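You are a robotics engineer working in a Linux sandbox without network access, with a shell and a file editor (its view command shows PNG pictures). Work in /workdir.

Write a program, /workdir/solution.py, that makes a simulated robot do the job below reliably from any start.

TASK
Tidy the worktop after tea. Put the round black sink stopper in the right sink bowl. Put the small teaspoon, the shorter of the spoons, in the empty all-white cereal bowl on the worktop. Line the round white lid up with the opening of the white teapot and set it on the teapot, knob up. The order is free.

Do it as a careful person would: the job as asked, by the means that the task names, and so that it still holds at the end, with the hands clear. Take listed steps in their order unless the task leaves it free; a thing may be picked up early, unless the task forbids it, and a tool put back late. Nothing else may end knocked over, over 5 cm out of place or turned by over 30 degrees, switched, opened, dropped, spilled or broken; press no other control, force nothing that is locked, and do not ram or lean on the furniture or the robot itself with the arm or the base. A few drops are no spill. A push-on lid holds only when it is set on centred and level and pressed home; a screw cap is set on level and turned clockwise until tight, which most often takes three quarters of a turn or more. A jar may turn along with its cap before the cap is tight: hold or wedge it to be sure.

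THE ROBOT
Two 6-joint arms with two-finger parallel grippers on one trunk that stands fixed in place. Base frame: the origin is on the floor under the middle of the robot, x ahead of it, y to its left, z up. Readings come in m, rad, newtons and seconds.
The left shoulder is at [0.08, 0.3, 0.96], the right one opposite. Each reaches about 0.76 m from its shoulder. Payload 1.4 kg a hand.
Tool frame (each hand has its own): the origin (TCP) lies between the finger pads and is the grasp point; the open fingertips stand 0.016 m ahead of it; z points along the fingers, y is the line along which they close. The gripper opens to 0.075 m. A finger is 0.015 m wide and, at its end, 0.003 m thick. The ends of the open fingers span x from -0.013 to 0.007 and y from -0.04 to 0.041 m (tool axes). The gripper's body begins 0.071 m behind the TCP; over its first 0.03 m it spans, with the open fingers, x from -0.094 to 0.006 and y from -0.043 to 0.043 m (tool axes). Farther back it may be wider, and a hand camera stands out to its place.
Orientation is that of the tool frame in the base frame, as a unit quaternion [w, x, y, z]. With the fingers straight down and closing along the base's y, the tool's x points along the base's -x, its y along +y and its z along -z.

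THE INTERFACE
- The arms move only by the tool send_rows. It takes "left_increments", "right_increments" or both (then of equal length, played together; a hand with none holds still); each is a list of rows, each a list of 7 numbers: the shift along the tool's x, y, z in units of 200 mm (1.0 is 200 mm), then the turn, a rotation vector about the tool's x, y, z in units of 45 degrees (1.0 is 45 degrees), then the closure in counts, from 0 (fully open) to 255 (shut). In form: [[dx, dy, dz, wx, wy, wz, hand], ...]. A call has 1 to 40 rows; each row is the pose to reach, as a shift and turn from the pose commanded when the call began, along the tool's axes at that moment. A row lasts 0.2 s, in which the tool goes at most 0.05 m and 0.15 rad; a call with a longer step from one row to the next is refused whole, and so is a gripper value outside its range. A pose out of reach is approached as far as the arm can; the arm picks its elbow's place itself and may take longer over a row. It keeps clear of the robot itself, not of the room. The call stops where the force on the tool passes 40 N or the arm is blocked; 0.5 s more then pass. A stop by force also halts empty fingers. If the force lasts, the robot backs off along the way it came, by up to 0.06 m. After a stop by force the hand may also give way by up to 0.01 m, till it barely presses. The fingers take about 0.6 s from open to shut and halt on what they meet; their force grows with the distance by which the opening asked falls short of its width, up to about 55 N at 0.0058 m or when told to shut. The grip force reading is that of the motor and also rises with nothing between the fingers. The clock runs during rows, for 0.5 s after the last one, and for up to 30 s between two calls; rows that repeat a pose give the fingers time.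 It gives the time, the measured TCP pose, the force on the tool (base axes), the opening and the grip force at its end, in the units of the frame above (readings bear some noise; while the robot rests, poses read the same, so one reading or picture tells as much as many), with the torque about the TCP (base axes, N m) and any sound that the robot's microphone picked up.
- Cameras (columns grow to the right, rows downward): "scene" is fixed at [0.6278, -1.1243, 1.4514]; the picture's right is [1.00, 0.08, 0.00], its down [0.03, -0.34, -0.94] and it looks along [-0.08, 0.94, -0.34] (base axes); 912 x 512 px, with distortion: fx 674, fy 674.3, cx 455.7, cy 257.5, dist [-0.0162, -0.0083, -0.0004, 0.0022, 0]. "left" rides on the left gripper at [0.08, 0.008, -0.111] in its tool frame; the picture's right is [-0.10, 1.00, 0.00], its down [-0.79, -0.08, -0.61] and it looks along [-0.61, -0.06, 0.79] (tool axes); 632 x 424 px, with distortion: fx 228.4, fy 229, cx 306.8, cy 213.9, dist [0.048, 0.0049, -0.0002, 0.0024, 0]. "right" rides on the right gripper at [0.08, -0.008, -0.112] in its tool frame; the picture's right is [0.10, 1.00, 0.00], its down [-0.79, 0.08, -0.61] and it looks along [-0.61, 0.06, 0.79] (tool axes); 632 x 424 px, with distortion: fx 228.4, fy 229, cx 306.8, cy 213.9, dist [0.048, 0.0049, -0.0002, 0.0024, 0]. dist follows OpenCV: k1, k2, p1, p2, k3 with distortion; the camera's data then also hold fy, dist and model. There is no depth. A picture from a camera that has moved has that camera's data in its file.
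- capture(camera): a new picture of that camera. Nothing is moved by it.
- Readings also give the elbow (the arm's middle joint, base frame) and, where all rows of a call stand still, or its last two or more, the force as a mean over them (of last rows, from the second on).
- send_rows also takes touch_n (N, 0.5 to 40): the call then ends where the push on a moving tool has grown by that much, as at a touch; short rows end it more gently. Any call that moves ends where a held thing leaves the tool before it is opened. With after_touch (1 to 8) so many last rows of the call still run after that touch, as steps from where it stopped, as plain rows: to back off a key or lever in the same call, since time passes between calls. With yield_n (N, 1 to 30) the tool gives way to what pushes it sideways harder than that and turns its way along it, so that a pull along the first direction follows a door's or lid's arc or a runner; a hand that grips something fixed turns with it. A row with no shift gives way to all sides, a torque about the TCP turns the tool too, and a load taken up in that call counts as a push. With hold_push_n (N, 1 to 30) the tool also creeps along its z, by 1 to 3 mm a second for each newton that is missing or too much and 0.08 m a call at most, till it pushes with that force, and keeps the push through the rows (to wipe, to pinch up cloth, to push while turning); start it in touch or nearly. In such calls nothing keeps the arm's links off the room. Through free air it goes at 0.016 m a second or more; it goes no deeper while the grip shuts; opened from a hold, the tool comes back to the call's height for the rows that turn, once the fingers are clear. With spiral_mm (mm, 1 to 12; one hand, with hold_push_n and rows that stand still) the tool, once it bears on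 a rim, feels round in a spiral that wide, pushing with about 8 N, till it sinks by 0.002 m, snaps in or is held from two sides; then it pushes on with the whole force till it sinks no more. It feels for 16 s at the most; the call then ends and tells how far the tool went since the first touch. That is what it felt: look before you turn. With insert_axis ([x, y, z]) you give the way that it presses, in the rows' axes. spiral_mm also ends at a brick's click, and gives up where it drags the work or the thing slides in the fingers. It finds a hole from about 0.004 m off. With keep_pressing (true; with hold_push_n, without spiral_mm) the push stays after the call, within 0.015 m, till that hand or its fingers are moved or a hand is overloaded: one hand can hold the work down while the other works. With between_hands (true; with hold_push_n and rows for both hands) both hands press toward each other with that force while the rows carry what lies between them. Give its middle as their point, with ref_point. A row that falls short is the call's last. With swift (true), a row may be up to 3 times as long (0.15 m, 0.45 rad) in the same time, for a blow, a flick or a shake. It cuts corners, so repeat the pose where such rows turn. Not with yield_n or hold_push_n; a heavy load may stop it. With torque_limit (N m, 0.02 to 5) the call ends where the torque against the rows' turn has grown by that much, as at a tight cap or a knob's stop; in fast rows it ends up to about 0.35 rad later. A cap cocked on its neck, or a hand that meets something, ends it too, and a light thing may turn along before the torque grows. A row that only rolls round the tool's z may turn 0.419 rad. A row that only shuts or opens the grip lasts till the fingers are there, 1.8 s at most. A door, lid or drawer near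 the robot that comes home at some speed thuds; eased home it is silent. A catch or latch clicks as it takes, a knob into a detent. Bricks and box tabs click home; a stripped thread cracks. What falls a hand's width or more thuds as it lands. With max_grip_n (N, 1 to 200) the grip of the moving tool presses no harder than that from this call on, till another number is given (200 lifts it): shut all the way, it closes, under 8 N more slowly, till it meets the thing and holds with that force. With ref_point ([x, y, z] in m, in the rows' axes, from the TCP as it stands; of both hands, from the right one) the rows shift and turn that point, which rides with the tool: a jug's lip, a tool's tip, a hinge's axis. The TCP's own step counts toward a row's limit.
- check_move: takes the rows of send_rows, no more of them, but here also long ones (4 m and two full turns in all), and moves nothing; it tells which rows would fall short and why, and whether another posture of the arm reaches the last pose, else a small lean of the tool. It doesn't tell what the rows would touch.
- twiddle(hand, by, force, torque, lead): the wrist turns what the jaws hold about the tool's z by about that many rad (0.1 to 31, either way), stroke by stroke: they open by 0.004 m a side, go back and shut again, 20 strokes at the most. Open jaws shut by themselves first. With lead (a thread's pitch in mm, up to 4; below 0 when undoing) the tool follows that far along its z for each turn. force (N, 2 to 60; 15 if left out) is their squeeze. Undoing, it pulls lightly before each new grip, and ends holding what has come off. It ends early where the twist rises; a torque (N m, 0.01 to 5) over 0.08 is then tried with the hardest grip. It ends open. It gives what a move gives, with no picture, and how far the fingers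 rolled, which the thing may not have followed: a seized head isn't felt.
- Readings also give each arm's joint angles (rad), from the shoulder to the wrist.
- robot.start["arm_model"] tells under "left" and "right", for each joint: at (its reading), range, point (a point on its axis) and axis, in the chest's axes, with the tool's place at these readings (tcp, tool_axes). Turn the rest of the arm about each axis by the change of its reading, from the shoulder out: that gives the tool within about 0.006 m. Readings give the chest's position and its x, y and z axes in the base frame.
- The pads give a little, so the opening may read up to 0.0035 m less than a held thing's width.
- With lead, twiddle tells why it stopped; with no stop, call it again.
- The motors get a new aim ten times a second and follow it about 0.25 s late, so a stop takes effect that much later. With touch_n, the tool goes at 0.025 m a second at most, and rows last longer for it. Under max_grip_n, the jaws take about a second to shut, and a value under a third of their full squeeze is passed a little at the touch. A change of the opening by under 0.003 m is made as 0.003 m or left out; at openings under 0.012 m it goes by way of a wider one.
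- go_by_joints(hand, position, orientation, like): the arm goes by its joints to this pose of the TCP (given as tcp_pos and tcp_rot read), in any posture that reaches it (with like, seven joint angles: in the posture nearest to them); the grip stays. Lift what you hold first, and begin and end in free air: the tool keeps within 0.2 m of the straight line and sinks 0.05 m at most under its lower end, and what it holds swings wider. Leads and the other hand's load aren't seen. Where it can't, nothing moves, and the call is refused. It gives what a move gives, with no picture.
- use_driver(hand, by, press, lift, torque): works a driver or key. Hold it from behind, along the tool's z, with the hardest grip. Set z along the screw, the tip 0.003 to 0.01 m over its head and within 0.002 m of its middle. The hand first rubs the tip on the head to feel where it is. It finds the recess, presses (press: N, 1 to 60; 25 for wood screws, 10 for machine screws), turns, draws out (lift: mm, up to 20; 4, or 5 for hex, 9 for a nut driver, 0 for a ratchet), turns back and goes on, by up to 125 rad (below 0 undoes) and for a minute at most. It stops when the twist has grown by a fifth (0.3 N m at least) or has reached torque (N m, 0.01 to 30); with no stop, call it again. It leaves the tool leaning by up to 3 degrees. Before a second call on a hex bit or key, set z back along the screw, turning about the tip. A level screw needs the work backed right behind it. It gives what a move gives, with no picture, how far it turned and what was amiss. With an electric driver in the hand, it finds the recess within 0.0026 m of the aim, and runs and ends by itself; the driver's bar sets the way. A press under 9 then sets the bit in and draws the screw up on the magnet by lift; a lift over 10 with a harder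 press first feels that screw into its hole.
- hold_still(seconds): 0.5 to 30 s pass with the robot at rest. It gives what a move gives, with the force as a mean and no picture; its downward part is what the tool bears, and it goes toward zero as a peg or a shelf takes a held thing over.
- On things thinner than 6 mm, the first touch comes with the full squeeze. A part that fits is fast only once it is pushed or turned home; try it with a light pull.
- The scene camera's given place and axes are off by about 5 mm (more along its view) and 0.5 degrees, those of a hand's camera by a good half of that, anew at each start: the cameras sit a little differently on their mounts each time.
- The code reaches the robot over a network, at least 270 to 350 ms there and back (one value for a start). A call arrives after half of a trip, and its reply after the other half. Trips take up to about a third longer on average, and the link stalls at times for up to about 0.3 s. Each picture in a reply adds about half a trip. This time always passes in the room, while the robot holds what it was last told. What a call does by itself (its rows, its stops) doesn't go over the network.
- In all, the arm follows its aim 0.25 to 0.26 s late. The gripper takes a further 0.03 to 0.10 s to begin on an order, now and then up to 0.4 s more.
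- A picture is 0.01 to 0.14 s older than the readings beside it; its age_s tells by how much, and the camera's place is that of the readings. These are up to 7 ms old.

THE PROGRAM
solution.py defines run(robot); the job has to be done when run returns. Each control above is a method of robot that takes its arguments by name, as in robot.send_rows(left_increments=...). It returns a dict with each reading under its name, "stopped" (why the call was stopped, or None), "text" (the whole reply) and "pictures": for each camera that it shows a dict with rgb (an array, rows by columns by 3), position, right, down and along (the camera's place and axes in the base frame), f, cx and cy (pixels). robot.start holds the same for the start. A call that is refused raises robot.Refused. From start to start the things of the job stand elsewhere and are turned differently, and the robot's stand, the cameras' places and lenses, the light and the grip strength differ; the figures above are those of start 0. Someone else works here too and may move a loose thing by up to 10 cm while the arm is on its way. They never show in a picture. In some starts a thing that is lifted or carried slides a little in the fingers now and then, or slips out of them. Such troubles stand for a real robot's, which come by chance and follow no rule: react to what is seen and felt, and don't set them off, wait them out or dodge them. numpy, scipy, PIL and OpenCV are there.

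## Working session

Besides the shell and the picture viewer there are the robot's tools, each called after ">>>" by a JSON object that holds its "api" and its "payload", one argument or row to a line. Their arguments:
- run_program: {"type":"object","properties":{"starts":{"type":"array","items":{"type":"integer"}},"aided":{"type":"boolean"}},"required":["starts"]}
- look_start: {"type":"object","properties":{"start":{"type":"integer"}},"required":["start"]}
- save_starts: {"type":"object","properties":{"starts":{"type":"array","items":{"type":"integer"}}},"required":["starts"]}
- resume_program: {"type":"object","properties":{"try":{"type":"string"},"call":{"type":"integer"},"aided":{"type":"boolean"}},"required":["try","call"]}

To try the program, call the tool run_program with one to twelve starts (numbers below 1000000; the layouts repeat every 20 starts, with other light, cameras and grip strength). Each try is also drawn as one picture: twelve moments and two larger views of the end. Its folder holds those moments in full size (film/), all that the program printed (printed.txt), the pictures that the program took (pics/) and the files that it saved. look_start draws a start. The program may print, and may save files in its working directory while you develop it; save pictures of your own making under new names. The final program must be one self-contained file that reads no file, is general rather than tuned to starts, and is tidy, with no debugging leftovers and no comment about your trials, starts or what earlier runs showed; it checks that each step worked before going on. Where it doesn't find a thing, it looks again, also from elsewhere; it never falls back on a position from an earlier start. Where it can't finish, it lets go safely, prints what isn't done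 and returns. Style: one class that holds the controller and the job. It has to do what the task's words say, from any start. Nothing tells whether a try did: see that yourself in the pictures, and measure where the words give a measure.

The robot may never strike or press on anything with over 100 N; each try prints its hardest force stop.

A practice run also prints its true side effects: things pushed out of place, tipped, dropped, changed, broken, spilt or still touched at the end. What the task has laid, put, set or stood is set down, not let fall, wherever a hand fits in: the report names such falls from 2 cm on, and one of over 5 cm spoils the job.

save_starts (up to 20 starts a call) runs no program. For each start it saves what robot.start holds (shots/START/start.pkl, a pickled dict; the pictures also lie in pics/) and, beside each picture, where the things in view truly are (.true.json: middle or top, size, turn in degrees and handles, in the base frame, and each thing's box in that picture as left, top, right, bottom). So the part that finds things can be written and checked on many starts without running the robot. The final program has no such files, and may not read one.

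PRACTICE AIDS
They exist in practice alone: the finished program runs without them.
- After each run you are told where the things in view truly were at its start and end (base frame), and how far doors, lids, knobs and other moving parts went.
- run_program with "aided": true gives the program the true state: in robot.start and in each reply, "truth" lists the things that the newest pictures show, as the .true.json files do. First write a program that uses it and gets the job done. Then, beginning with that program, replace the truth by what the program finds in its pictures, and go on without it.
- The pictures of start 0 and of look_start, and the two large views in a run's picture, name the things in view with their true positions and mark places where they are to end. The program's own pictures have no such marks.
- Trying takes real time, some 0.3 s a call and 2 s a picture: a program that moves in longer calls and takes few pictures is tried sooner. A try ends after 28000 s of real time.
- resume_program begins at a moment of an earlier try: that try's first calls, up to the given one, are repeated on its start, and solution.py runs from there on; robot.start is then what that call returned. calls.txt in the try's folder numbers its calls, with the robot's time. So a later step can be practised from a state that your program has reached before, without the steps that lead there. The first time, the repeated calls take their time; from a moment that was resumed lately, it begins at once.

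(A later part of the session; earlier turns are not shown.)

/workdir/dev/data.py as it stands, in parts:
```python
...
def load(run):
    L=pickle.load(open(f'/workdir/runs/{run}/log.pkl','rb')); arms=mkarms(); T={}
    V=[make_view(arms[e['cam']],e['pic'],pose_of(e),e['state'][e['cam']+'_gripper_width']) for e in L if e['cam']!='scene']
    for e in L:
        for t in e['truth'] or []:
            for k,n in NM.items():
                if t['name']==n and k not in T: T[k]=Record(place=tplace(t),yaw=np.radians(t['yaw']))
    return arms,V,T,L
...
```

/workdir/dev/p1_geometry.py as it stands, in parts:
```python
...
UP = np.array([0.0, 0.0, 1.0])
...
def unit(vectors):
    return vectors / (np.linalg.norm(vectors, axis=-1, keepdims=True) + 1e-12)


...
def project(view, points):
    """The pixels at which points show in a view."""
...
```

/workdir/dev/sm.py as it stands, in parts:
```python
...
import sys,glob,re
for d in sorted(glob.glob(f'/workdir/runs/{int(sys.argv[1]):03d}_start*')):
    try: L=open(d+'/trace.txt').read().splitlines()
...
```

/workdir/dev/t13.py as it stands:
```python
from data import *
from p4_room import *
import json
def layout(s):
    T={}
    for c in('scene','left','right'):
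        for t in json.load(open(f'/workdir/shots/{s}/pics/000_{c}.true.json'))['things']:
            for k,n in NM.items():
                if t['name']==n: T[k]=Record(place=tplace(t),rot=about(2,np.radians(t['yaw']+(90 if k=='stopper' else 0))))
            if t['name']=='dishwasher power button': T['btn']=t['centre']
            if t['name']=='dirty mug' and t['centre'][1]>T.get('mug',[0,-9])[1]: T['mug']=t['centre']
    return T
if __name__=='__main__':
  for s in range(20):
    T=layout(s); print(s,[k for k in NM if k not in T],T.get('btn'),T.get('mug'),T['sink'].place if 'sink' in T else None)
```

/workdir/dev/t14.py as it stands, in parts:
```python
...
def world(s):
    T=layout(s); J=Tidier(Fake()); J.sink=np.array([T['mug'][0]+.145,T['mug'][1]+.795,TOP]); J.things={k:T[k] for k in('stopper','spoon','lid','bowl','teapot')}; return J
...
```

>>> {"api": "run_program", "payload": {
  "starts": [1010,1031,1052,1073,1094,1115,1136,1157,1178,1199]
}}

```text
start 1010: the program ran to its end; ended at 309 s after 143 calls; force stops 0; side effects: none; picture: runs/026_start1010/film.png
truly, at the start (base frame, m): sink stopper middle [0.421, 0.276, 0.918], turned -163.0 degrees; teaspoon middle [0.452, -0.228, 0.917], turned -119.0 degrees; cereal bowl middle [0.646, -0.27, 0.944], turned 82.0 degrees; teapot lid middle [0.445, -0.005, 0.93], turned -161.0 degrees; teapot middle [0.739, -0.061, 0.969], turned 176.0 degrees; dishwasher program dial middle [0.39, -0.271, 0.777], turned to 0.0 degrees (shut 0.0, open 240.0); dishwasher start button middle [0.399, -0.549, 0.771], slid to -0.0 (shut 0.0, open 0.002); dirty mug middle [0.53, -0.568, 0.957], turned -90.0 degrees; right sink cupboard door middle [0.411, 0.169, 0.495], turned to 0.0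 degrees (shut 0.0, open 100.0); dishwasher door middle [0.436, -0.311, 0.467], turned to -0.0 degrees (shut 0.0, open 88.0)
truly, at the end (base frame, m): sink stopper middle [0.6, 0.19, 0.694], turned -164.0 degrees; right sink bowl top [0.675, 0.227, 0.686], turned -90.0 degrees; cereal bowl middle [0.646, -0.27, 0.944], turned 82.0 degrees; teapot lid middle [0.737, -0.063, 1.039], turned -125.0 degrees; teapot middle [0.739, -0.061, 0.969], turned 177.0 degrees; dishwasher program dial middle [0.39, -0.271, 0.777], turned to 0.0 degrees (shut 0.0, open 240.0); dirty mug middle [0.53, -0.568, 0.957], turned -90.0 degrees; dishwasher power button middle [0.399, -0.213, 0.771], slid to -0.0 (shut 0.0, open 0.002); dishwasher start button middle [0.399, -0.549, 0.771], slid to -0.0 (shut 0.0, open 0.002); dirty mug middle [0.51, -0.718, 0.957], turned -90.0 degrees
truly, parts that move: dishwasher program dial turns from 0 (shut) to 240 (open) degrees: 0 at the start, 0 to 0 on the way, 0 at the end; dishwasher start button slides from 0 (shut) to 2 (open) mm: -0 at the start, -0 to -0 on the way, -0 at the end; right sink cupboard door turns from 0 (shut) to 100 (open) degrees: 0 at the start, 0 to 0 on the way, 0 at the end; dishwasher door turns from 0 (shut) to 88 (open) degrees: -0 at the start, -0 to -0 on the way, -0 at the end; dishwasher power button slides from 0 (shut) to 2 (open) mm: -0 at the start, -0 to -0 on the way, -0 at the end; disposer button slides from 0 (shut) to 6 (open) mm: -0 at the start, -0 to -0 on the way, -0 at the end; tap spout turns from -50 (shut) to 50 (open) degrees: 50 at the start, 50 to 50 on the way, 50 at the end; tap lever turns from 0 (shut) to 30 (open) degrees: 0 at the start, 0 to 0 on the way, 0 at the end
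Done.

start 1031: the simulator could not run this start; take another

start 1052: the program ran to its end; ended at 334 s after 149 calls; force stops 0; side effects: none; picture: runs/026_start1052/film.png
truly, at the start (base frame, m): sink stopper middle [0.394, 0.309, 0.918], turned 5.0 degrees; right sink bowl top [0.625, 0.327, 0.686], turned -90.0 degrees; teaspoon middle [0.365, -0.156, 0.917], turned -121.0 degrees; cereal bowl middle [0.602, -0.216, 0.944], turned -171.0 degrees; teapot lid middle [0.403, 0.096, 0.93], turned 45.0 degrees; teapot middle [0.646, 0.04, 0.969], turned 0.0 degrees; dirty mug middle [0.48, -0.468, 0.957], turned -90.0 degrees; dirty mug middle [0.46, -0.618, 0.957], turned -90.0 degrees; dishwasher start button middle [0.349, -0.449, 0.771], slid to -0.0 (shut 0.0, open 0.002); dishwasher program dial middle [0.34, -0.171, 0.777], turned to 0.0 degrees (shut 0.0, open 240.0); dirty fork middle [0.622, -0.44, 0.921], turned -86.0 degrees; dirty spoon middle [0.668, -0.445, 0.919], turned -95.0 degrees; dishwasher power button middle [0.349, -0.113, 0.771], slid to -0.0 (shut 0.0, open 0.002)
truly, at the end (base frame, m): sink stopper middle [0.541, 0.326, 0.694], turned 0.0 degrees; right sink bowl top [0.625, 0.327, 0.686], turned -90.0 degrees; teaspoon middle [0.617, -0.194, 0.957], turned -119.0 degrees; cereal bowl middle [0.602, -0.216, 0.944], turned -171.0 degrees; teapot lid middle [0.651, 0.039, 1.039], turned 1.0 degrees; teapot middle [0.646, 0.04, 0.969], turned 0.0 degrees; dirty mug middle [0.48, -0.468, 0.957], turned -90.0 degrees; dishwasher start button middle [0.349, -0.449, 0.771], slid to -0.0 (shut 0.0, open 0.002); dirty mug middle [0.46, -0.618, 0.957], turned -90.0 degrees; dishwasher program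 dial middle [0.34, -0.171, 0.777], turned to 0.0 degrees (shut 0.0, open 240.0); dishwasher power button middle [0.349, -0.113, 0.771], slid to -0.0 (shut 0.0, open 0.002); dirty fork middle [0.622, -0.44, 0.921], turned -86.0 degrees; dirty spoon middle [0.668, -0.445, 0.919], turned -95.0 degrees
truly, parts that move: dishwasher start button slides from 0 (shut) to 2 (open) mm: -0 at the start, -0 to -0 on the way, -0 at the end; dishwasher program dial turns from 0 (shut) to 240 (open) degrees: 0 at the start, 0 to 0 on the way, 0 at the end; dishwasher power button slides from 0 (shut) to 2 (open) mm: -0 at the start, -0 to -0 on the way, -0 at the end; disposer button slides from 0 (shut) to 6 (open) mm: -0 at the start, -0 to -0 on the way, -0 at the end; tap spout turns from -50 (shut) to 50 (open) degrees: 50 at the start, 50 to 50 on the way, 50 at the end; soap pump slides from 0 (shut) to 14 (open) mm: -0 at the start, -0 to -0 on the way, -0 at the end; soap pump collar turns from 0 (shut) to 70 (open) degrees: 0 at the start, 0 to 0 on the way, 0 at the end; tap heat knob turns from 0 (shut) to 60 (open) degrees: 0 at the start, 0 to 0 on the way, 0 at the end
Done.

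start 1073: the program ran to its end; ended at 319 s after 143 calls; force stops 0; side effects: none; picture: runs/026_start1073/film.png
truly, at the start (base frame, m): sink stopper middle [0.423, 0.233, 0.918], turned -65.0 degrees; teaspoon middle [0.457, -0.192, 0.917], turned 5.0 degrees; cereal bowl middle [0.658, -0.172, 0.944], turned 177.0 degrees; teapot lid middle [0.421, 0.069, 0.93], turned 87.0 degrees; teapot middle [0.696, -0.01, 0.969], turned 0.0 degrees; dishwasher program dial middle [0.39, -0.221, 0.777], turned to 0.0 degrees (shut 0.0, open 240.0); dishwasher power button middle [0.399, -0.163, 0.771], slid to -0.0 (shut 0.0, open 0.002); dishwasher start button middle [0.399, -0.499, 0.771], slid to -0.0 (shut 0.0, open 0.002); dirty mug middle [0.53, -0.518, 0.957], turned -90.0 degrees; right sink cupboard door middle [0.411, 0.219, 0.495], turned to 0.0 degrees (shut 0.0, open 100.0); dirty mug middle [0.51, -0.668, 0.957], turned -90.0 degrees; dirty fork middle [0.672, -0.49, 0.921], turned -86.0 degrees; dishwasher door middle [0.436, -0.261, 0.467], turned to -0.0 degrees (shut 0.0, open 88.0)
truly, at the end (base frame, m): sink stopper middle [0.607, 0.279, 0.694], turned 0.0 degrees; right sink bowl top [0.675, 0.277, 0.686], turned -90.0 degrees; teaspoon middle [0.637, -0.19, 0.957], turned 24.0 degrees; cereal bowl middle [0.658, -0.172, 0.944], turned 177.0 degrees; teapot lid middle [0.701, -0.012, 1.039], turned 111.0 degrees; teapot middle [0.696, -0.01, 0.969], turned 0.0 degrees; dirty mug middle [0.53, -0.518, 0.957], turned -90.0 degrees; dishwasher start button middle [0.399, -0.499, 0.771], slid to -0.0 (shut 0.0, open 0.002); dishwasher program dial middle [0.39, -0.221, 0.777], turned to 0.0 degrees (shut 0.0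, open 240.0); dishwasher power button middle [0.399, -0.163, 0.771], slid to -0.0 (shut 0.0, open 0.002); dirty mug middle [0.51, -0.668, 0.957], turned -90.0 degrees
truly, parts that move: dishwasher program dial turns from 0 (shut) to 240 (open) degrees: 0 at the start, 0 to 0 on the way, 0 at the end; dishwasher power button slides from 0 (shut) to 2 (open) mm: -0 at the start, -0 to -0 on the way, -0 at the end; dishwasher start button slides from 0 (shut) to 2 (open) mm: -0 at the start, -0 to -0 on the way, -0 at the end; right sink cupboard door turns from 0 (shut) to 100 (open) degrees: 0 at the start, 0 to 0 on the way, 0 at the end; dishwasher door turns from 0 (shut) to 88 (open) degrees: -0 at the start, -0 to -0 on the way, -0 at the end; tap spout turns from -50 (shut) to 50 (open) degrees: 50 at the start, 50 to 50 on the way, 50 at the end; soap pump slides from 0 (shut) to 14 (open) mm: -0 at the start, -0 to -0 on the way, -0 at the end; soap pump collar turns from 0 (shut) to 70 (open) degrees: 0 at the start, 0 to 0 on the way, 0 at the end
Done.

start 1094: the program ran to its end; ended at 340 s after 152 calls; force stops 0; side effects: none; picture: runs/026_start1094/film.png
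truly, at the start (base frame, m): sink stopper middle [0.416, 0.218, 0.918], turned 5.0 degrees; teaspoon middle [0.464, -0.22, 0.917], turned -51.0 degrees; cereal bowl middle [0.619, -0.203, 0.944], turned -82.0 degrees; teapot lid middle [0.446, -0.07, 0.93], turned -172.0 degrees; teapot middle [0.676, 0.013, 0.969], turned 165.0 degrees; dishwasher program dial middle [0.39, -0.221, 0.777], turned to 0.0 degrees (shut 0.0, open 240.0); dishwasher power button middle [0.399, -0.163, 0.771], slid to -0.0 (shut 0.0, open 0.002); dishwasher start button middle [0.399, -0.499, 0.771], slid to -0.0 (shut 0.0, open 0.002); dirty mug middle [0.53, -0.518, 0.957], turned -90.0 degrees; right sink cupboard door middle [0.411, 0.219, 0.495], turned to 0.0 degrees (shut 0.0, open 100.0); dirty fork middle [0.672, -0.49, 0.921], turned -86.0 degrees; dishwasher door middle [0.436, -0.261, 0.467], turned to -0.0 degrees (shut 0.0, open 88.0)
truly, at the end (base frame, m): sink stopper middle [0.597, 0.241, 0.694], turned -2.0 degrees; right sink bowl top [0.675, 0.277, 0.686], turned -90.0 degrees; teaspoon middle [0.588, -0.197, 0.958], turned -18.0 degrees; cereal bowl middle [0.619, -0.203, 0.944], turned -82.0 degrees; teapot lid middle [0.674, 0.013, 1.039], turned -140.0 degrees; teapot middle [0.676, 0.013, 0.969], turned 165.0 degrees; dirty mug middle [0.53, -0.518, 0.957], turned -90.0 degrees; dishwasher program dial middle [0.39, -0.221, 0.777], turned to 0.0 degrees (shut 0.0, open 240.0); dishwasher start button middle [0.399, -0.499, 0.771], slid to -0.0 (shut 0.0, open 0.002); dishwasher power button middle [0.399, -0.163, 0.771], slid to -0.0 (shut 0.0, open 0.002); dirty mug middle [0.51, -0.668, 0.957], turned -90.0 degrees
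truly, parts that move: dishwasher program dial turns from 0 (shut) to 240 (open) degrees: 0 at the start, 0 to 0 on the way, 0 at the end; dishwasher power button slides from 0 (shut) to 2 (open) mm: -0 at the start, -0 to -0 on the way, -0 at the end; dishwasher start button slides from 0 (shut) to 2 (open) mm: -0 at the start, -0 to -0 on the way, -0 at the end; right sink cupboard door turns from 0 (shut) to 100 (open) degrees: 0 at the start, 0 to 0 on the way, 0 at the end; dishwasher door turns from 0 (shut) to 88 (open) degrees: -0 at the start, -0 to -0 on the way, -0 at the end; tap spout turns from -50 (shut) to 50 (open) degrees: 50 at the start, 50 to 50 on the way, 50 at the end; soap pump slides from 0 (shut) to 14 (open) mm: -0 at the start, -0 to -0 on the way, -0 at the end; soap pump collar turns from 0 (shut) to 70 (open) degrees: 0 at the start, 0 to 0 on the way, 0 at the end
Done.

start 1115: the program ran to its end; ended at 320 s after 144 calls; force stops 0; side effects: none; picture: runs/026_start1115/film.png
truly, at the start (base frame, m): sink stopper middle [0.425, 0.155, 0.918], turned -174.0 degrees; teaspoon middle [0.431, -0.216, 0.917], turned -151.0 degrees; cereal bowl middle [0.621, -0.285, 0.944], turned -59.0 degrees; teapot lid middle [0.462, -0.09, 0.93], turned -27.0 degrees; teapot middle [0.708, -0.083, 0.969], turned 179.0 degrees; dishwasher program dial middle [0.39, -0.271, 0.777], turned to 0.0 degrees (shut 0.0, open 240.0); dishwasher start button middle [0.399, -0.549, 0.771], slid to -0.0 (shut 0.0, open 0.002); dirty mug middle [0.53, -0.568, 0.957], turned -90.0 degrees; right sink cupboard door middle [0.411, 0.169, 0.495], turned to 0.0 degrees (shut 0.0, open 100.0); dishwasher door middle [0.436,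 -0.311, 0.467], turned to -0.0 degrees (shut 0.0, open 88.0); dirty fork middle [0.672, -0.54, 0.921], turned -86.0 degrees
truly, at the end (base frame, m): sink stopper middle [0.588, 0.182, 0.694], turned -165.0 degrees; right sink bowl top [0.675, 0.227, 0.686], turned -90.0 degrees; cereal bowl middle [0.621, -0.285, 0.944], turned -59.0 degrees; teapot lid middle [0.707, -0.083, 1.039], turned -23.0 degrees; teapot middle [0.708, -0.083, 0.969], turned 179.0 degrees; dishwasher program dial middle [0.39, -0.271, 0.777], turned to 0.0 degrees (shut 0.0, open 240.0); dirty mug middle [0.53, -0.568, 0.957], turned -90.0 degrees; dishwasher power button middle [0.399, -0.213, 0.771], slid to -0.0 (shut 0.0, open 0.002); dishwasher start button middle [0.399, -0.549, 0.771], slid to -0.0 (shut 0.0, open 0.002); dirty mug middle [0.51, -0.718, 0.957], turned -90.0 degrees
truly, parts that move: dishwasher program dial turns from 0 (shut) to 240 (open) degrees: 0 at the start, 0 to 0 on the way, 0 at the end; dishwasher start button slides from 0 (shut) to 2 (open) mm: -0 at the start, -0 to -0 on the way, -0 at the end; right sink cupboard door turns from 0 (shut) to 100 (open) degrees: 0 at the start, 0 to 0 on the way, 0 at the end; dishwasher door turns from 0 (shut) to 88 (open) degrees: -0 at the start, -0 to -0 on the way, -0 at the end; dishwasher power button slides from 0 (shut) to 2 (open) mm: -0 at the start, -0 to -0 on the way, -0 at the end; tap spout turns from -50 (shut) to 50 (open) degrees: 50 at the start, 50 to 50 on the way, 50 at the end; soap pump slides from 0 (shut) to 14 (open) mm: -0 at the start, -0 to -0 on the way, -0 at the end; tap lever turns from 0 (shut) to 30 (open) degrees: 0 at the start, 0 to 0 on the way, 0 at the end
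Done.

start 1136: the program ran to its end; ended at 329 s after 152 calls; force stops 0; side effects: none; picture: runs/026_start1136/film.png
truly, at the start (base frame, m): sink stopper middle [0.402, 0.206, 0.918], turned 6.0 degrees; teaspoon middle [0.401, -0.193, 0.917], turned -101.0 degrees; cereal bowl middle [0.571, -0.219, 0.944], turned 8.0 degrees; teapot lid middle [0.444, 0.018, 0.93], turned 162.0 degrees; teapot middle [0.644, -0.01, 0.969], turned 175.0 degrees; dirty mug middle [0.48, -0.518, 0.957], turned -90.0 degrees; dishwasher start button middle [0.349, -0.499, 0.771], slid to -0.0 (shut 0.0, open 0.002); dirty mug middle [0.46, -0.668, 0.957], turned -90.0 degrees; dishwasher program dial middle [0.34, -0.221, 0.777], turned to 0.0 degrees (shut 0.0, open 240.0); dirty fork middle [0.622, -0.49, 0.921], turned -86.0 degrees; dishwasher power button middle [0.349, -0.163, 0.771], slid to -0.0 (shut 0.0, open 0.002)
truly, at the end (base frame, m): teaspoon middle [0.587, -0.194, 0.957], turned -120.0 degrees; cereal bowl middle [0.571, -0.219, 0.944], turned 8.0 degrees; teapot lid middle [0.643, -0.01, 1.039], turned 131.0 degrees; teapot middle [0.643, -0.011, 0.969], turned 175.0 degrees; dirty mug middle [0.48, -0.518, 0.957], turned -90.0 degrees; dishwasher start button middle [0.349, -0.499, 0.771], slid to -0.0 (shut 0.0, open 0.002); dishwasher program dial middle [0.34, -0.221, 0.777], turned to 0.0 degrees (shut 0.0, open 240.0); dirty mug middle [0.46, -0.668, 0.957], turned -90.0 degrees; dishwasher power button middle [0.349, -0.163, 0.771], slid to -0.0 (shut 0.0, open 0.002); dirty fork middle [0.622, -0.49, 0.921], turned -86.0 degrees
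truly, parts that move: dishwasher start button slides from 0 (shut) to 2 (open) mm: -0 at the start, -0 to -0 on the way, -0 at the end; dishwasher program dial turns from 0 (shut) to 240 (open) degrees: 0 at the start, 0 to 0 on the way, 0 at the end; dishwasher power button slides from 0 (shut) to 2 (open) mm: -0 at the start, -0 to -0 on the way, -0 at the end; disposer button slides from 0 (shut) to 6 (open) mm: -0 at the start, -0 to -0 on the way, -0 at the end; tap spout turns from -50 (shut) to 50 (open) degrees: 50 at the start, 50 to 50 on the way, 50 at the end; soap pump slides from 0 (shut) to 14 (open) mm: -0 at the start, -0 to -0 on the way, -0 at the end; soap pump collar turns from 0 (shut) to 70 (open) degrees: 0 at the start, 0 to 0 on the way, 0 at the end; tap lever turns from 0 (shut) to 30 (open) degrees: 0 at the start, 0 to 0 on the way, 0 at the end
Done.

start 1157: the program ran to its end; ended at 316 s after 141 calls; force stops 0; side effects: none; picture: runs/026_start1157/film.png
truly, at the start (base frame, m): sink stopper middle [0.493, 0.148, 0.918], turned -4.0 degrees; right sink bowl top [0.725, 0.227, 0.686], turned -90.0 degrees; teaspoon middle [0.524, -0.227, 0.917], turned 89.0 degrees; cereal bowl middle [0.679, -0.255, 0.944], turned 79.0 degrees; teapot lid middle [0.464, -0.042, 0.93], turned -176.0 degrees; teapot middle [0.696, -0.044, 0.969], turned 158.0 degrees; dishwasher program dial middle [0.44, -0.271, 0.777], turned to 0.0 degrees (shut 0.0, open 240.0); dishwasher power button middle [0.449, -0.213, 0.771], slid to -0.0 (shut 0.0, open 0.002); dishwasher start button middle [0.449, -0.549, 0.771], slid to -0.0 (shut 0.0, open 0.002); dirty mug middle [0.58, -0.568, 0.957], turned -90.0 degrees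; right sink cupboard door middle [0.461, 0.169, 0.495], turned to 0.0 degrees (shut 0.0, open 100.0)
truly, at the end (base frame, m): sink stopper middle [0.653, 0.183, 0.694], turned 0.0 degrees; right sink bowl top [0.725, 0.227, 0.686], turned -90.0 degrees; teaspoon middle [0.709, -0.251, 0.958], turned 170.0 degrees; cereal bowl middle [0.679, -0.255, 0.944], turned 79.0 degrees; teapot lid middle [0.694, -0.045, 1.039], turned -153.0 degrees; teapot middle [0.696, -0.044, 0.969], turned 158.0 degrees; dishwasher program dial middle [0.44, -0.271, 0.777], turned to 0.0 degrees (shut 0.0, open 240.0); dishwasher power button middle [0.449, -0.213, 0.771], slid to -0.0 (shut 0.0, open 0.002); dirty mug middle [0.58, -0.568, 0.957], turned -90.0 degrees; dishwasher start button middle [0.449, -0.549, 0.771], slid to -0.0 (shut 0.0, open 0.002)
truly, parts that move: dishwasher program dial turns from 0 (shut) to 240 (open) degrees: 0 at the start, 0 to 0 on the way, 0 at the end; dishwasher power button slides from 0 (shut) to 2 (open) mm: -0 at the start, -0 to -0 on the way, -0 at the end; dishwasher start button slides from 0 (shut) to 2 (open) mm: -0 at the start, -0 to -0 on the way, -0 at the end; right sink cupboard door turns from 0 (shut) to 100 (open) degrees: 0 at the start, 0 to 0 on the way, 0 at the end; soap pump slides from 0 (shut) to 14 (open) mm: -0 at the start, -0 to -0 on the way, -0 at the end; soap pump collar turns from 0 (shut) to 70 (open) degrees: 0 at the start, 0 to 0 on the way, 0 at the end; disposer button slides from 0 (shut) to 6 (open) mm: -0 at the start, -0 to -0 on the way, -0 at the end; tap lever turns from 0 (shut) to 30 (open) degrees: 0 at the start, 0 to 0 on the way, 0 at the end
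Done.

start 1178: the program ran to its end; ended at 390 s after 176 calls; force stops 0; side effects: none; picture: runs/026_start1178/film.png
truly, at the start (base frame, m): sink stopper middle [0.426, 0.192, 0.918], turned -125.0 degrees; teaspoon middle [0.465, -0.26, 0.917], turned -66.0 degrees; cereal bowl middle [0.642, -0.324, 0.944], turned 105.0 degrees; teapot lid middle [0.43, -0.037, 0.93], turned 77.0 degrees; teapot middle [0.678, -0.08, 0.969], turned 171.0 degrees; dishwasher program dial middle [0.39, -0.321, 0.777], turned to 0.0 degrees (shut 0.0, open 240.0); dishwasher power button middle [0.399, -0.263, 0.771], slid to -0.0 (shut 0.0, open 0.002); dishwasher start button middle [0.399, -0.599, 0.771], slid to -0.0 (shut 0.0, open 0.002); dirty mug middle [0.53, -0.618, 0.957], turned -90.0 degrees; left sink cupboard door middle [0.411, 0.473, 0.495], turned to 0.0 degrees (shut 0.0, open 88.0); dishwasher door middle [0.436, -0.361, 0.467], turned to -0.0 degrees (shut 0.0, open 88.0); right sink cupboard door middle [0.411, 0.119, 0.495], turned to 0.0 degrees (shut 0.0, open 100.0)
truly, at the end (base frame, m): sink stopper middle [0.6, 0.135, 0.694], turned -165.0 degrees; right sink bowl top [0.675, 0.177, 0.686], turned -90.0 degrees; teaspoon middle [0.682, -0.33, 0.962], turned -169.0 degrees; cereal bowl middle [0.642, -0.324, 0.944], turned 105.0 degrees; teapot lid middle [0.676, -0.082, 1.039], turned 106.0 degrees; teapot middle [0.678, -0.08, 0.969], turned 171.0 degrees; dishwasher program dial middle [0.39, -0.321, 0.777], turned to 0.0 degrees (shut 0.0, open 240.0); dishwasher power button middle [0.399, -0.263, 0.771], slid to -0.0 (shut 0.0, open 0.002); dirty mug middle [0.53, -0.618, 0.957], turned -90.0 degrees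; dishwasher start button middle [0.399, -0.599, 0.771], slid to -0.0 (shut 0.0, open 0.002)
truly, parts that move: dishwasher program dial turns from 0 (shut) to 240 (open) degrees: 0 at the start, 0 to 0 on the way, 0 at the end; dishwasher power button slides from 0 (shut) to 2 (open) mm: -0 at the start, -0 to -0 on the way, -0 at the end; dishwasher start button slides from 0 (shut) to 2 (open) mm: -0 at the start, -0 to -0 on the way, -0 at the end; left sink cupboard door turns from 0 (shut) to 88 (open) degrees: 0 at the start, 0 to 0 on the way, 0 at the end; dishwasher door turns from 0 (shut) to 88 (open) degrees: -0 at the start, -0 to -0 on the way, -0 at the end; right sink cupboard door turns from 0 (shut) to 100 (open) degrees: 0 at the start, 0 to 0 on the way, 0 at the end; disposer button slides from 0 (shut) to 6 (open) mm: -0 at the start, -0 to -0 on the way, -0 at the end; tap spout turns from -50 (shut) to 50 (open) degrees: 50 at the start, 50 to 50 on the way, 50 at the end
Trouble: stopped in row 6 (right hand): the held thing left the tool; the commanded pose is now the measured one.
Trouble: the spoon does not show in the bowl.
Done.

start 1199: the program ran to its end; ended at 329 s after 147 calls; force stops 0; side effects: none; picture: runs/026_start1199/film.png
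truly, at the start (base frame, m): sink stopper middle [0.436, 0.284, 0.918], turned -36.0 degrees; teaspoon middle [0.506, -0.172, 0.917], turned 172.0 degrees; cereal bowl middle [0.7, -0.18, 0.944], turned -90.0 degrees; teapot lid middle [0.451, 0.085, 0.93], turned 111.0 degrees; teapot middle [0.701, 0.033, 0.969], turned 178.0 degrees; dishwasher program dial middle [0.39, -0.221, 0.777], turned to 0.0 degrees (shut 0.0, open 240.0); dishwasher power button middle [0.399, -0.163, 0.771], slid to -0.0 (shut 0.0, open 0.002); dishwasher start button middle [0.399, -0.499, 0.771], slid to -0.0 (shut 0.0, open 0.002); dirty mug middle [0.53, -0.518, 0.957], turned -90.0 degrees; left sink cupboard door middle [0.411, 0.573, 0.495], turned to 0.0 degrees (shut 0.0, open 88.0); dishwasher door middle [0.436, -0.261, 0.467], turned to -0.0 degrees (shut 0.0, open 88.0)
truly, at the end (base frame, m): teaspoon middle [0.727, -0.175, 0.957], turned -165.0 degrees; cereal bowl middle [0.7, -0.18, 0.944], turned -90.0 degrees; teapot lid middle [0.7, 0.032, 1.039], turned 113.0 degrees; teapot middle [0.701, 0.033, 0.969], turned 178.0 degrees; dirty mug middle [0.53, -0.518, 0.957], turned -90.0 degrees; dishwasher program dial middle [0.39, -0.221, 0.777], turned to 0.0 degrees (shut 0.0, open 240.0); dishwasher start button middle [0.399, -0.499, 0.771], slid to -0.0 (shut 0.0, open 0.002); dishwasher power button middle [0.399, -0.163, 0.771], slid to -0.0 (shut 0.0, open 0.002)
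truly, parts that move: dishwasher program dial turns from 0 (shut) to 240 (open) degrees: 0 at the start, 0 to 0 on the way, 0 at the end; dishwasher power button slides from 0 (shut) to 2 (open) mm: -0 at the start, -0 to -0 on the way, -0 at the end; dishwasher start button slides from 0 (shut) to 2 (open) mm: -0 at the start, -0 to -0 on the way, -0 at the end; left sink cupboard door turns from 0 (shut) to 88 (open) degrees: 0 at the start, 0 to 0 on the way, 0 at the end; dishwasher door turns from 0 (shut) to 88 (open) degrees: -0 at the start, -0 to -0 on the way, -0 at the end; tap spout turns from -50 (shut) to 50 (open) degrees: 50 at the start, 50 to 50 on the way, 50 at the end; right sink cupboard door turns from 0 (shut) to 100 (open) degrees: 0 at the start, 0 to 0 on the way, 0 at the end; tap lever turns from 0 (shut) to 30 (open) degrees: 0 at the start, 0 to 0 on the way, 0 at the end
Done.
```

```bash
cd /workdir/dev; ls ../runs/026_start1010/pics | head -50 | tr '\n' ' '; echo; grep -n capture ../runs/026_start1010/calls.txt | tr '\n' ';'; sed -n 1,3p ../runs/026_start1010/calls.txt; cat ../runs/026_start1010/pics/$(ls ../runs/026_start1010/pics | grep json | tail -1)
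```

```text
000_left.json 000_left.png 000_right.json 000_right.png 000_scene.json 000_scene.png 005_right.json 005_right.png 009_right.json 009_right.png 013_right.json 013_right.png 017_right.json 017_right.png 022_left.json 022_left.png 026_left.json 026_left.png 030_left.json 030_left.png 034_left.json 034_left.png 040_left.json 040_left.png 043_left.json 043_left.png 081_left.json 081_left.png 086_right.json 086_right.png 089_right.json 089_right.png 110_right.json 110_right.png 113_right.json 113_right.png 132_right.json 132_right.png 136_right.json 136_right.png 155_right.json 155_right.png 157_right.json 157_right.png 170_right.json 170_right.png 
4:4 6.6 s capture;7:7 13.4 s capture;10:10 20.3 s capture;13:13 26.8 s capture;17:17 36.6 s capture;20:20 43.5 s capture;23:23 50.6 s capture;26:26 57.1 s capture;30:30 87.1 s capture;33:33 91.5 s capture;62:62 150.4 s capture;66:66 161.9 s capture;69:69 165.8 s capture;87:87 200.6 s capture;89:89 205.2 s capture;106:106 236.5 s capture;109:109 242.9 s capture;126:126 277.8 s capture;128:128 280.7 s capture;140:140 301.2 s capture;1 1.9 s send_rows
2 3.9 s send_rows
3 6.3 s send_rows
{"position": [0.5747, -0.1461, 1.0732], "right": [-0.4755, 0.8748, -0.0932], "down": [-0.4078, -0.1254, 0.9044], "along": [0.7795, 0.468, 0.4163], "f": 228.4, "cx": 306.8, "cy": 213.9, "fy": 229.0, "dist": [0.048, 0.0049, -0.0002, 0.0024, 0], "model": "radial", "age_s": 0.018}
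```

```bash
cd /workdir/dev; cat > ends.py <<'E'
# python ends.py run [starts] : the program's own check pictures (stopper, spoon, lid) of each try
from t14 import *
import glob,json,sys
rows=[]
def crop(f,j,p,half):
    v=Record(pos=np.array(j['position']),axes=np.array([j['right'],j['down'],j['along']]),dist=j['dist'],fx=j['f'],fy=j['fy'],cx=j['cx'],cy=j['cy'])
    c=project(v,p); h=half*v.fx/((p-v.pos)@v.axes[2]); im=cv2.imread(f); k=70/h
    M=np.array([[-k,0,70+k*c[0]],[0,-k,70+k*c[1]]]); return cv2.warpAffine(im,M,(140,140),flags=cv2.INTER_CUBIC)
for d in sorted(glob.glob(f'/workdir/runs/{int(sys.argv[1]):03d}_start*')):
    s=int(d.split('start')[-1]); J=world(s%20)
    if sys.argv[2:] and str(s) not in sys.argv[2:]: continue
    P=[(f,json.load(open(f[:-3]+'json'))) for f in sorted(glob.glob(d+'/pics/*.png')) if 'scene' not in f]
    if len(P)<12: continue
    def last(test): return [x for x in P if test(np.array(x[1]['position']))][-1]
    b=J.things['bowl'].place; t=J.things['teapot'].place; k=J.sink
    a=last(lambda p:np.linalg.norm((p-k)[:2])<.17 and p[2]<1.0)
    e=last(lambda p:unit(p-b)[2]>.7 and np.linalg.norm(p-b)<.36 and np.linalg.norm((p-b)[:2])<.2)
    ims=[(255*(crop(*a,np.array([k[0]-.07,k[1],.69]),.12)/255)**.6).astype(np.uint8),crop(*e,b+.04*UP,.11),crop(*P[-1],t+.115*UP,.07)]
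    im=np.hstack(ims); cv2.putText(im,str(s),(2,14),0,.5,(0,255,255),1); rows.append(np.pad(im,((2,2),(4,4),(0,0))))
while len(rows)%3: rows.append(0*rows[0])
cv2.imwrite('m.png',np.vstack([np.hstack(rows[i:i+3]) for i in range(0,len(rows),3)]))
E
rm m.png; python ends.py 26; ls -la m.png
```

```text
-rw-r--r-- 1 agent agent 692959 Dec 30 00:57 m.png
```

View /workdir/dev/m.png

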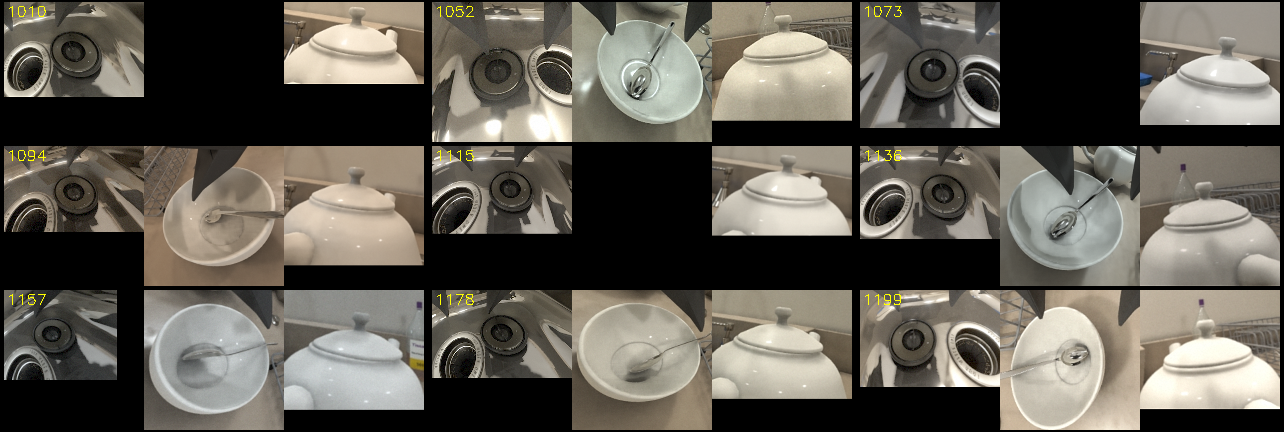

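```bash
cd /workdir/dev; python - <<'E'
s=open('ends.py').read()
s=s.replace("def last(test): return [x for x in P if test(np.array(x[1]['position']))][-1]","def last(test,at=None): return [x for x in P if test(np.array(x[1]['position'])) and (at is None or unit(at-x[1]['position'])@x[1]['along']>.62)][-1]")
s=s.replace("np.linalg.norm((p-b)[:2])<.2)","np.linalg.norm((p-b)[:2])<.2,b)")
open('ends.py','w').write(s)
E
python ends.py 26 1010 1073 1115
```

```text
(no output)
```

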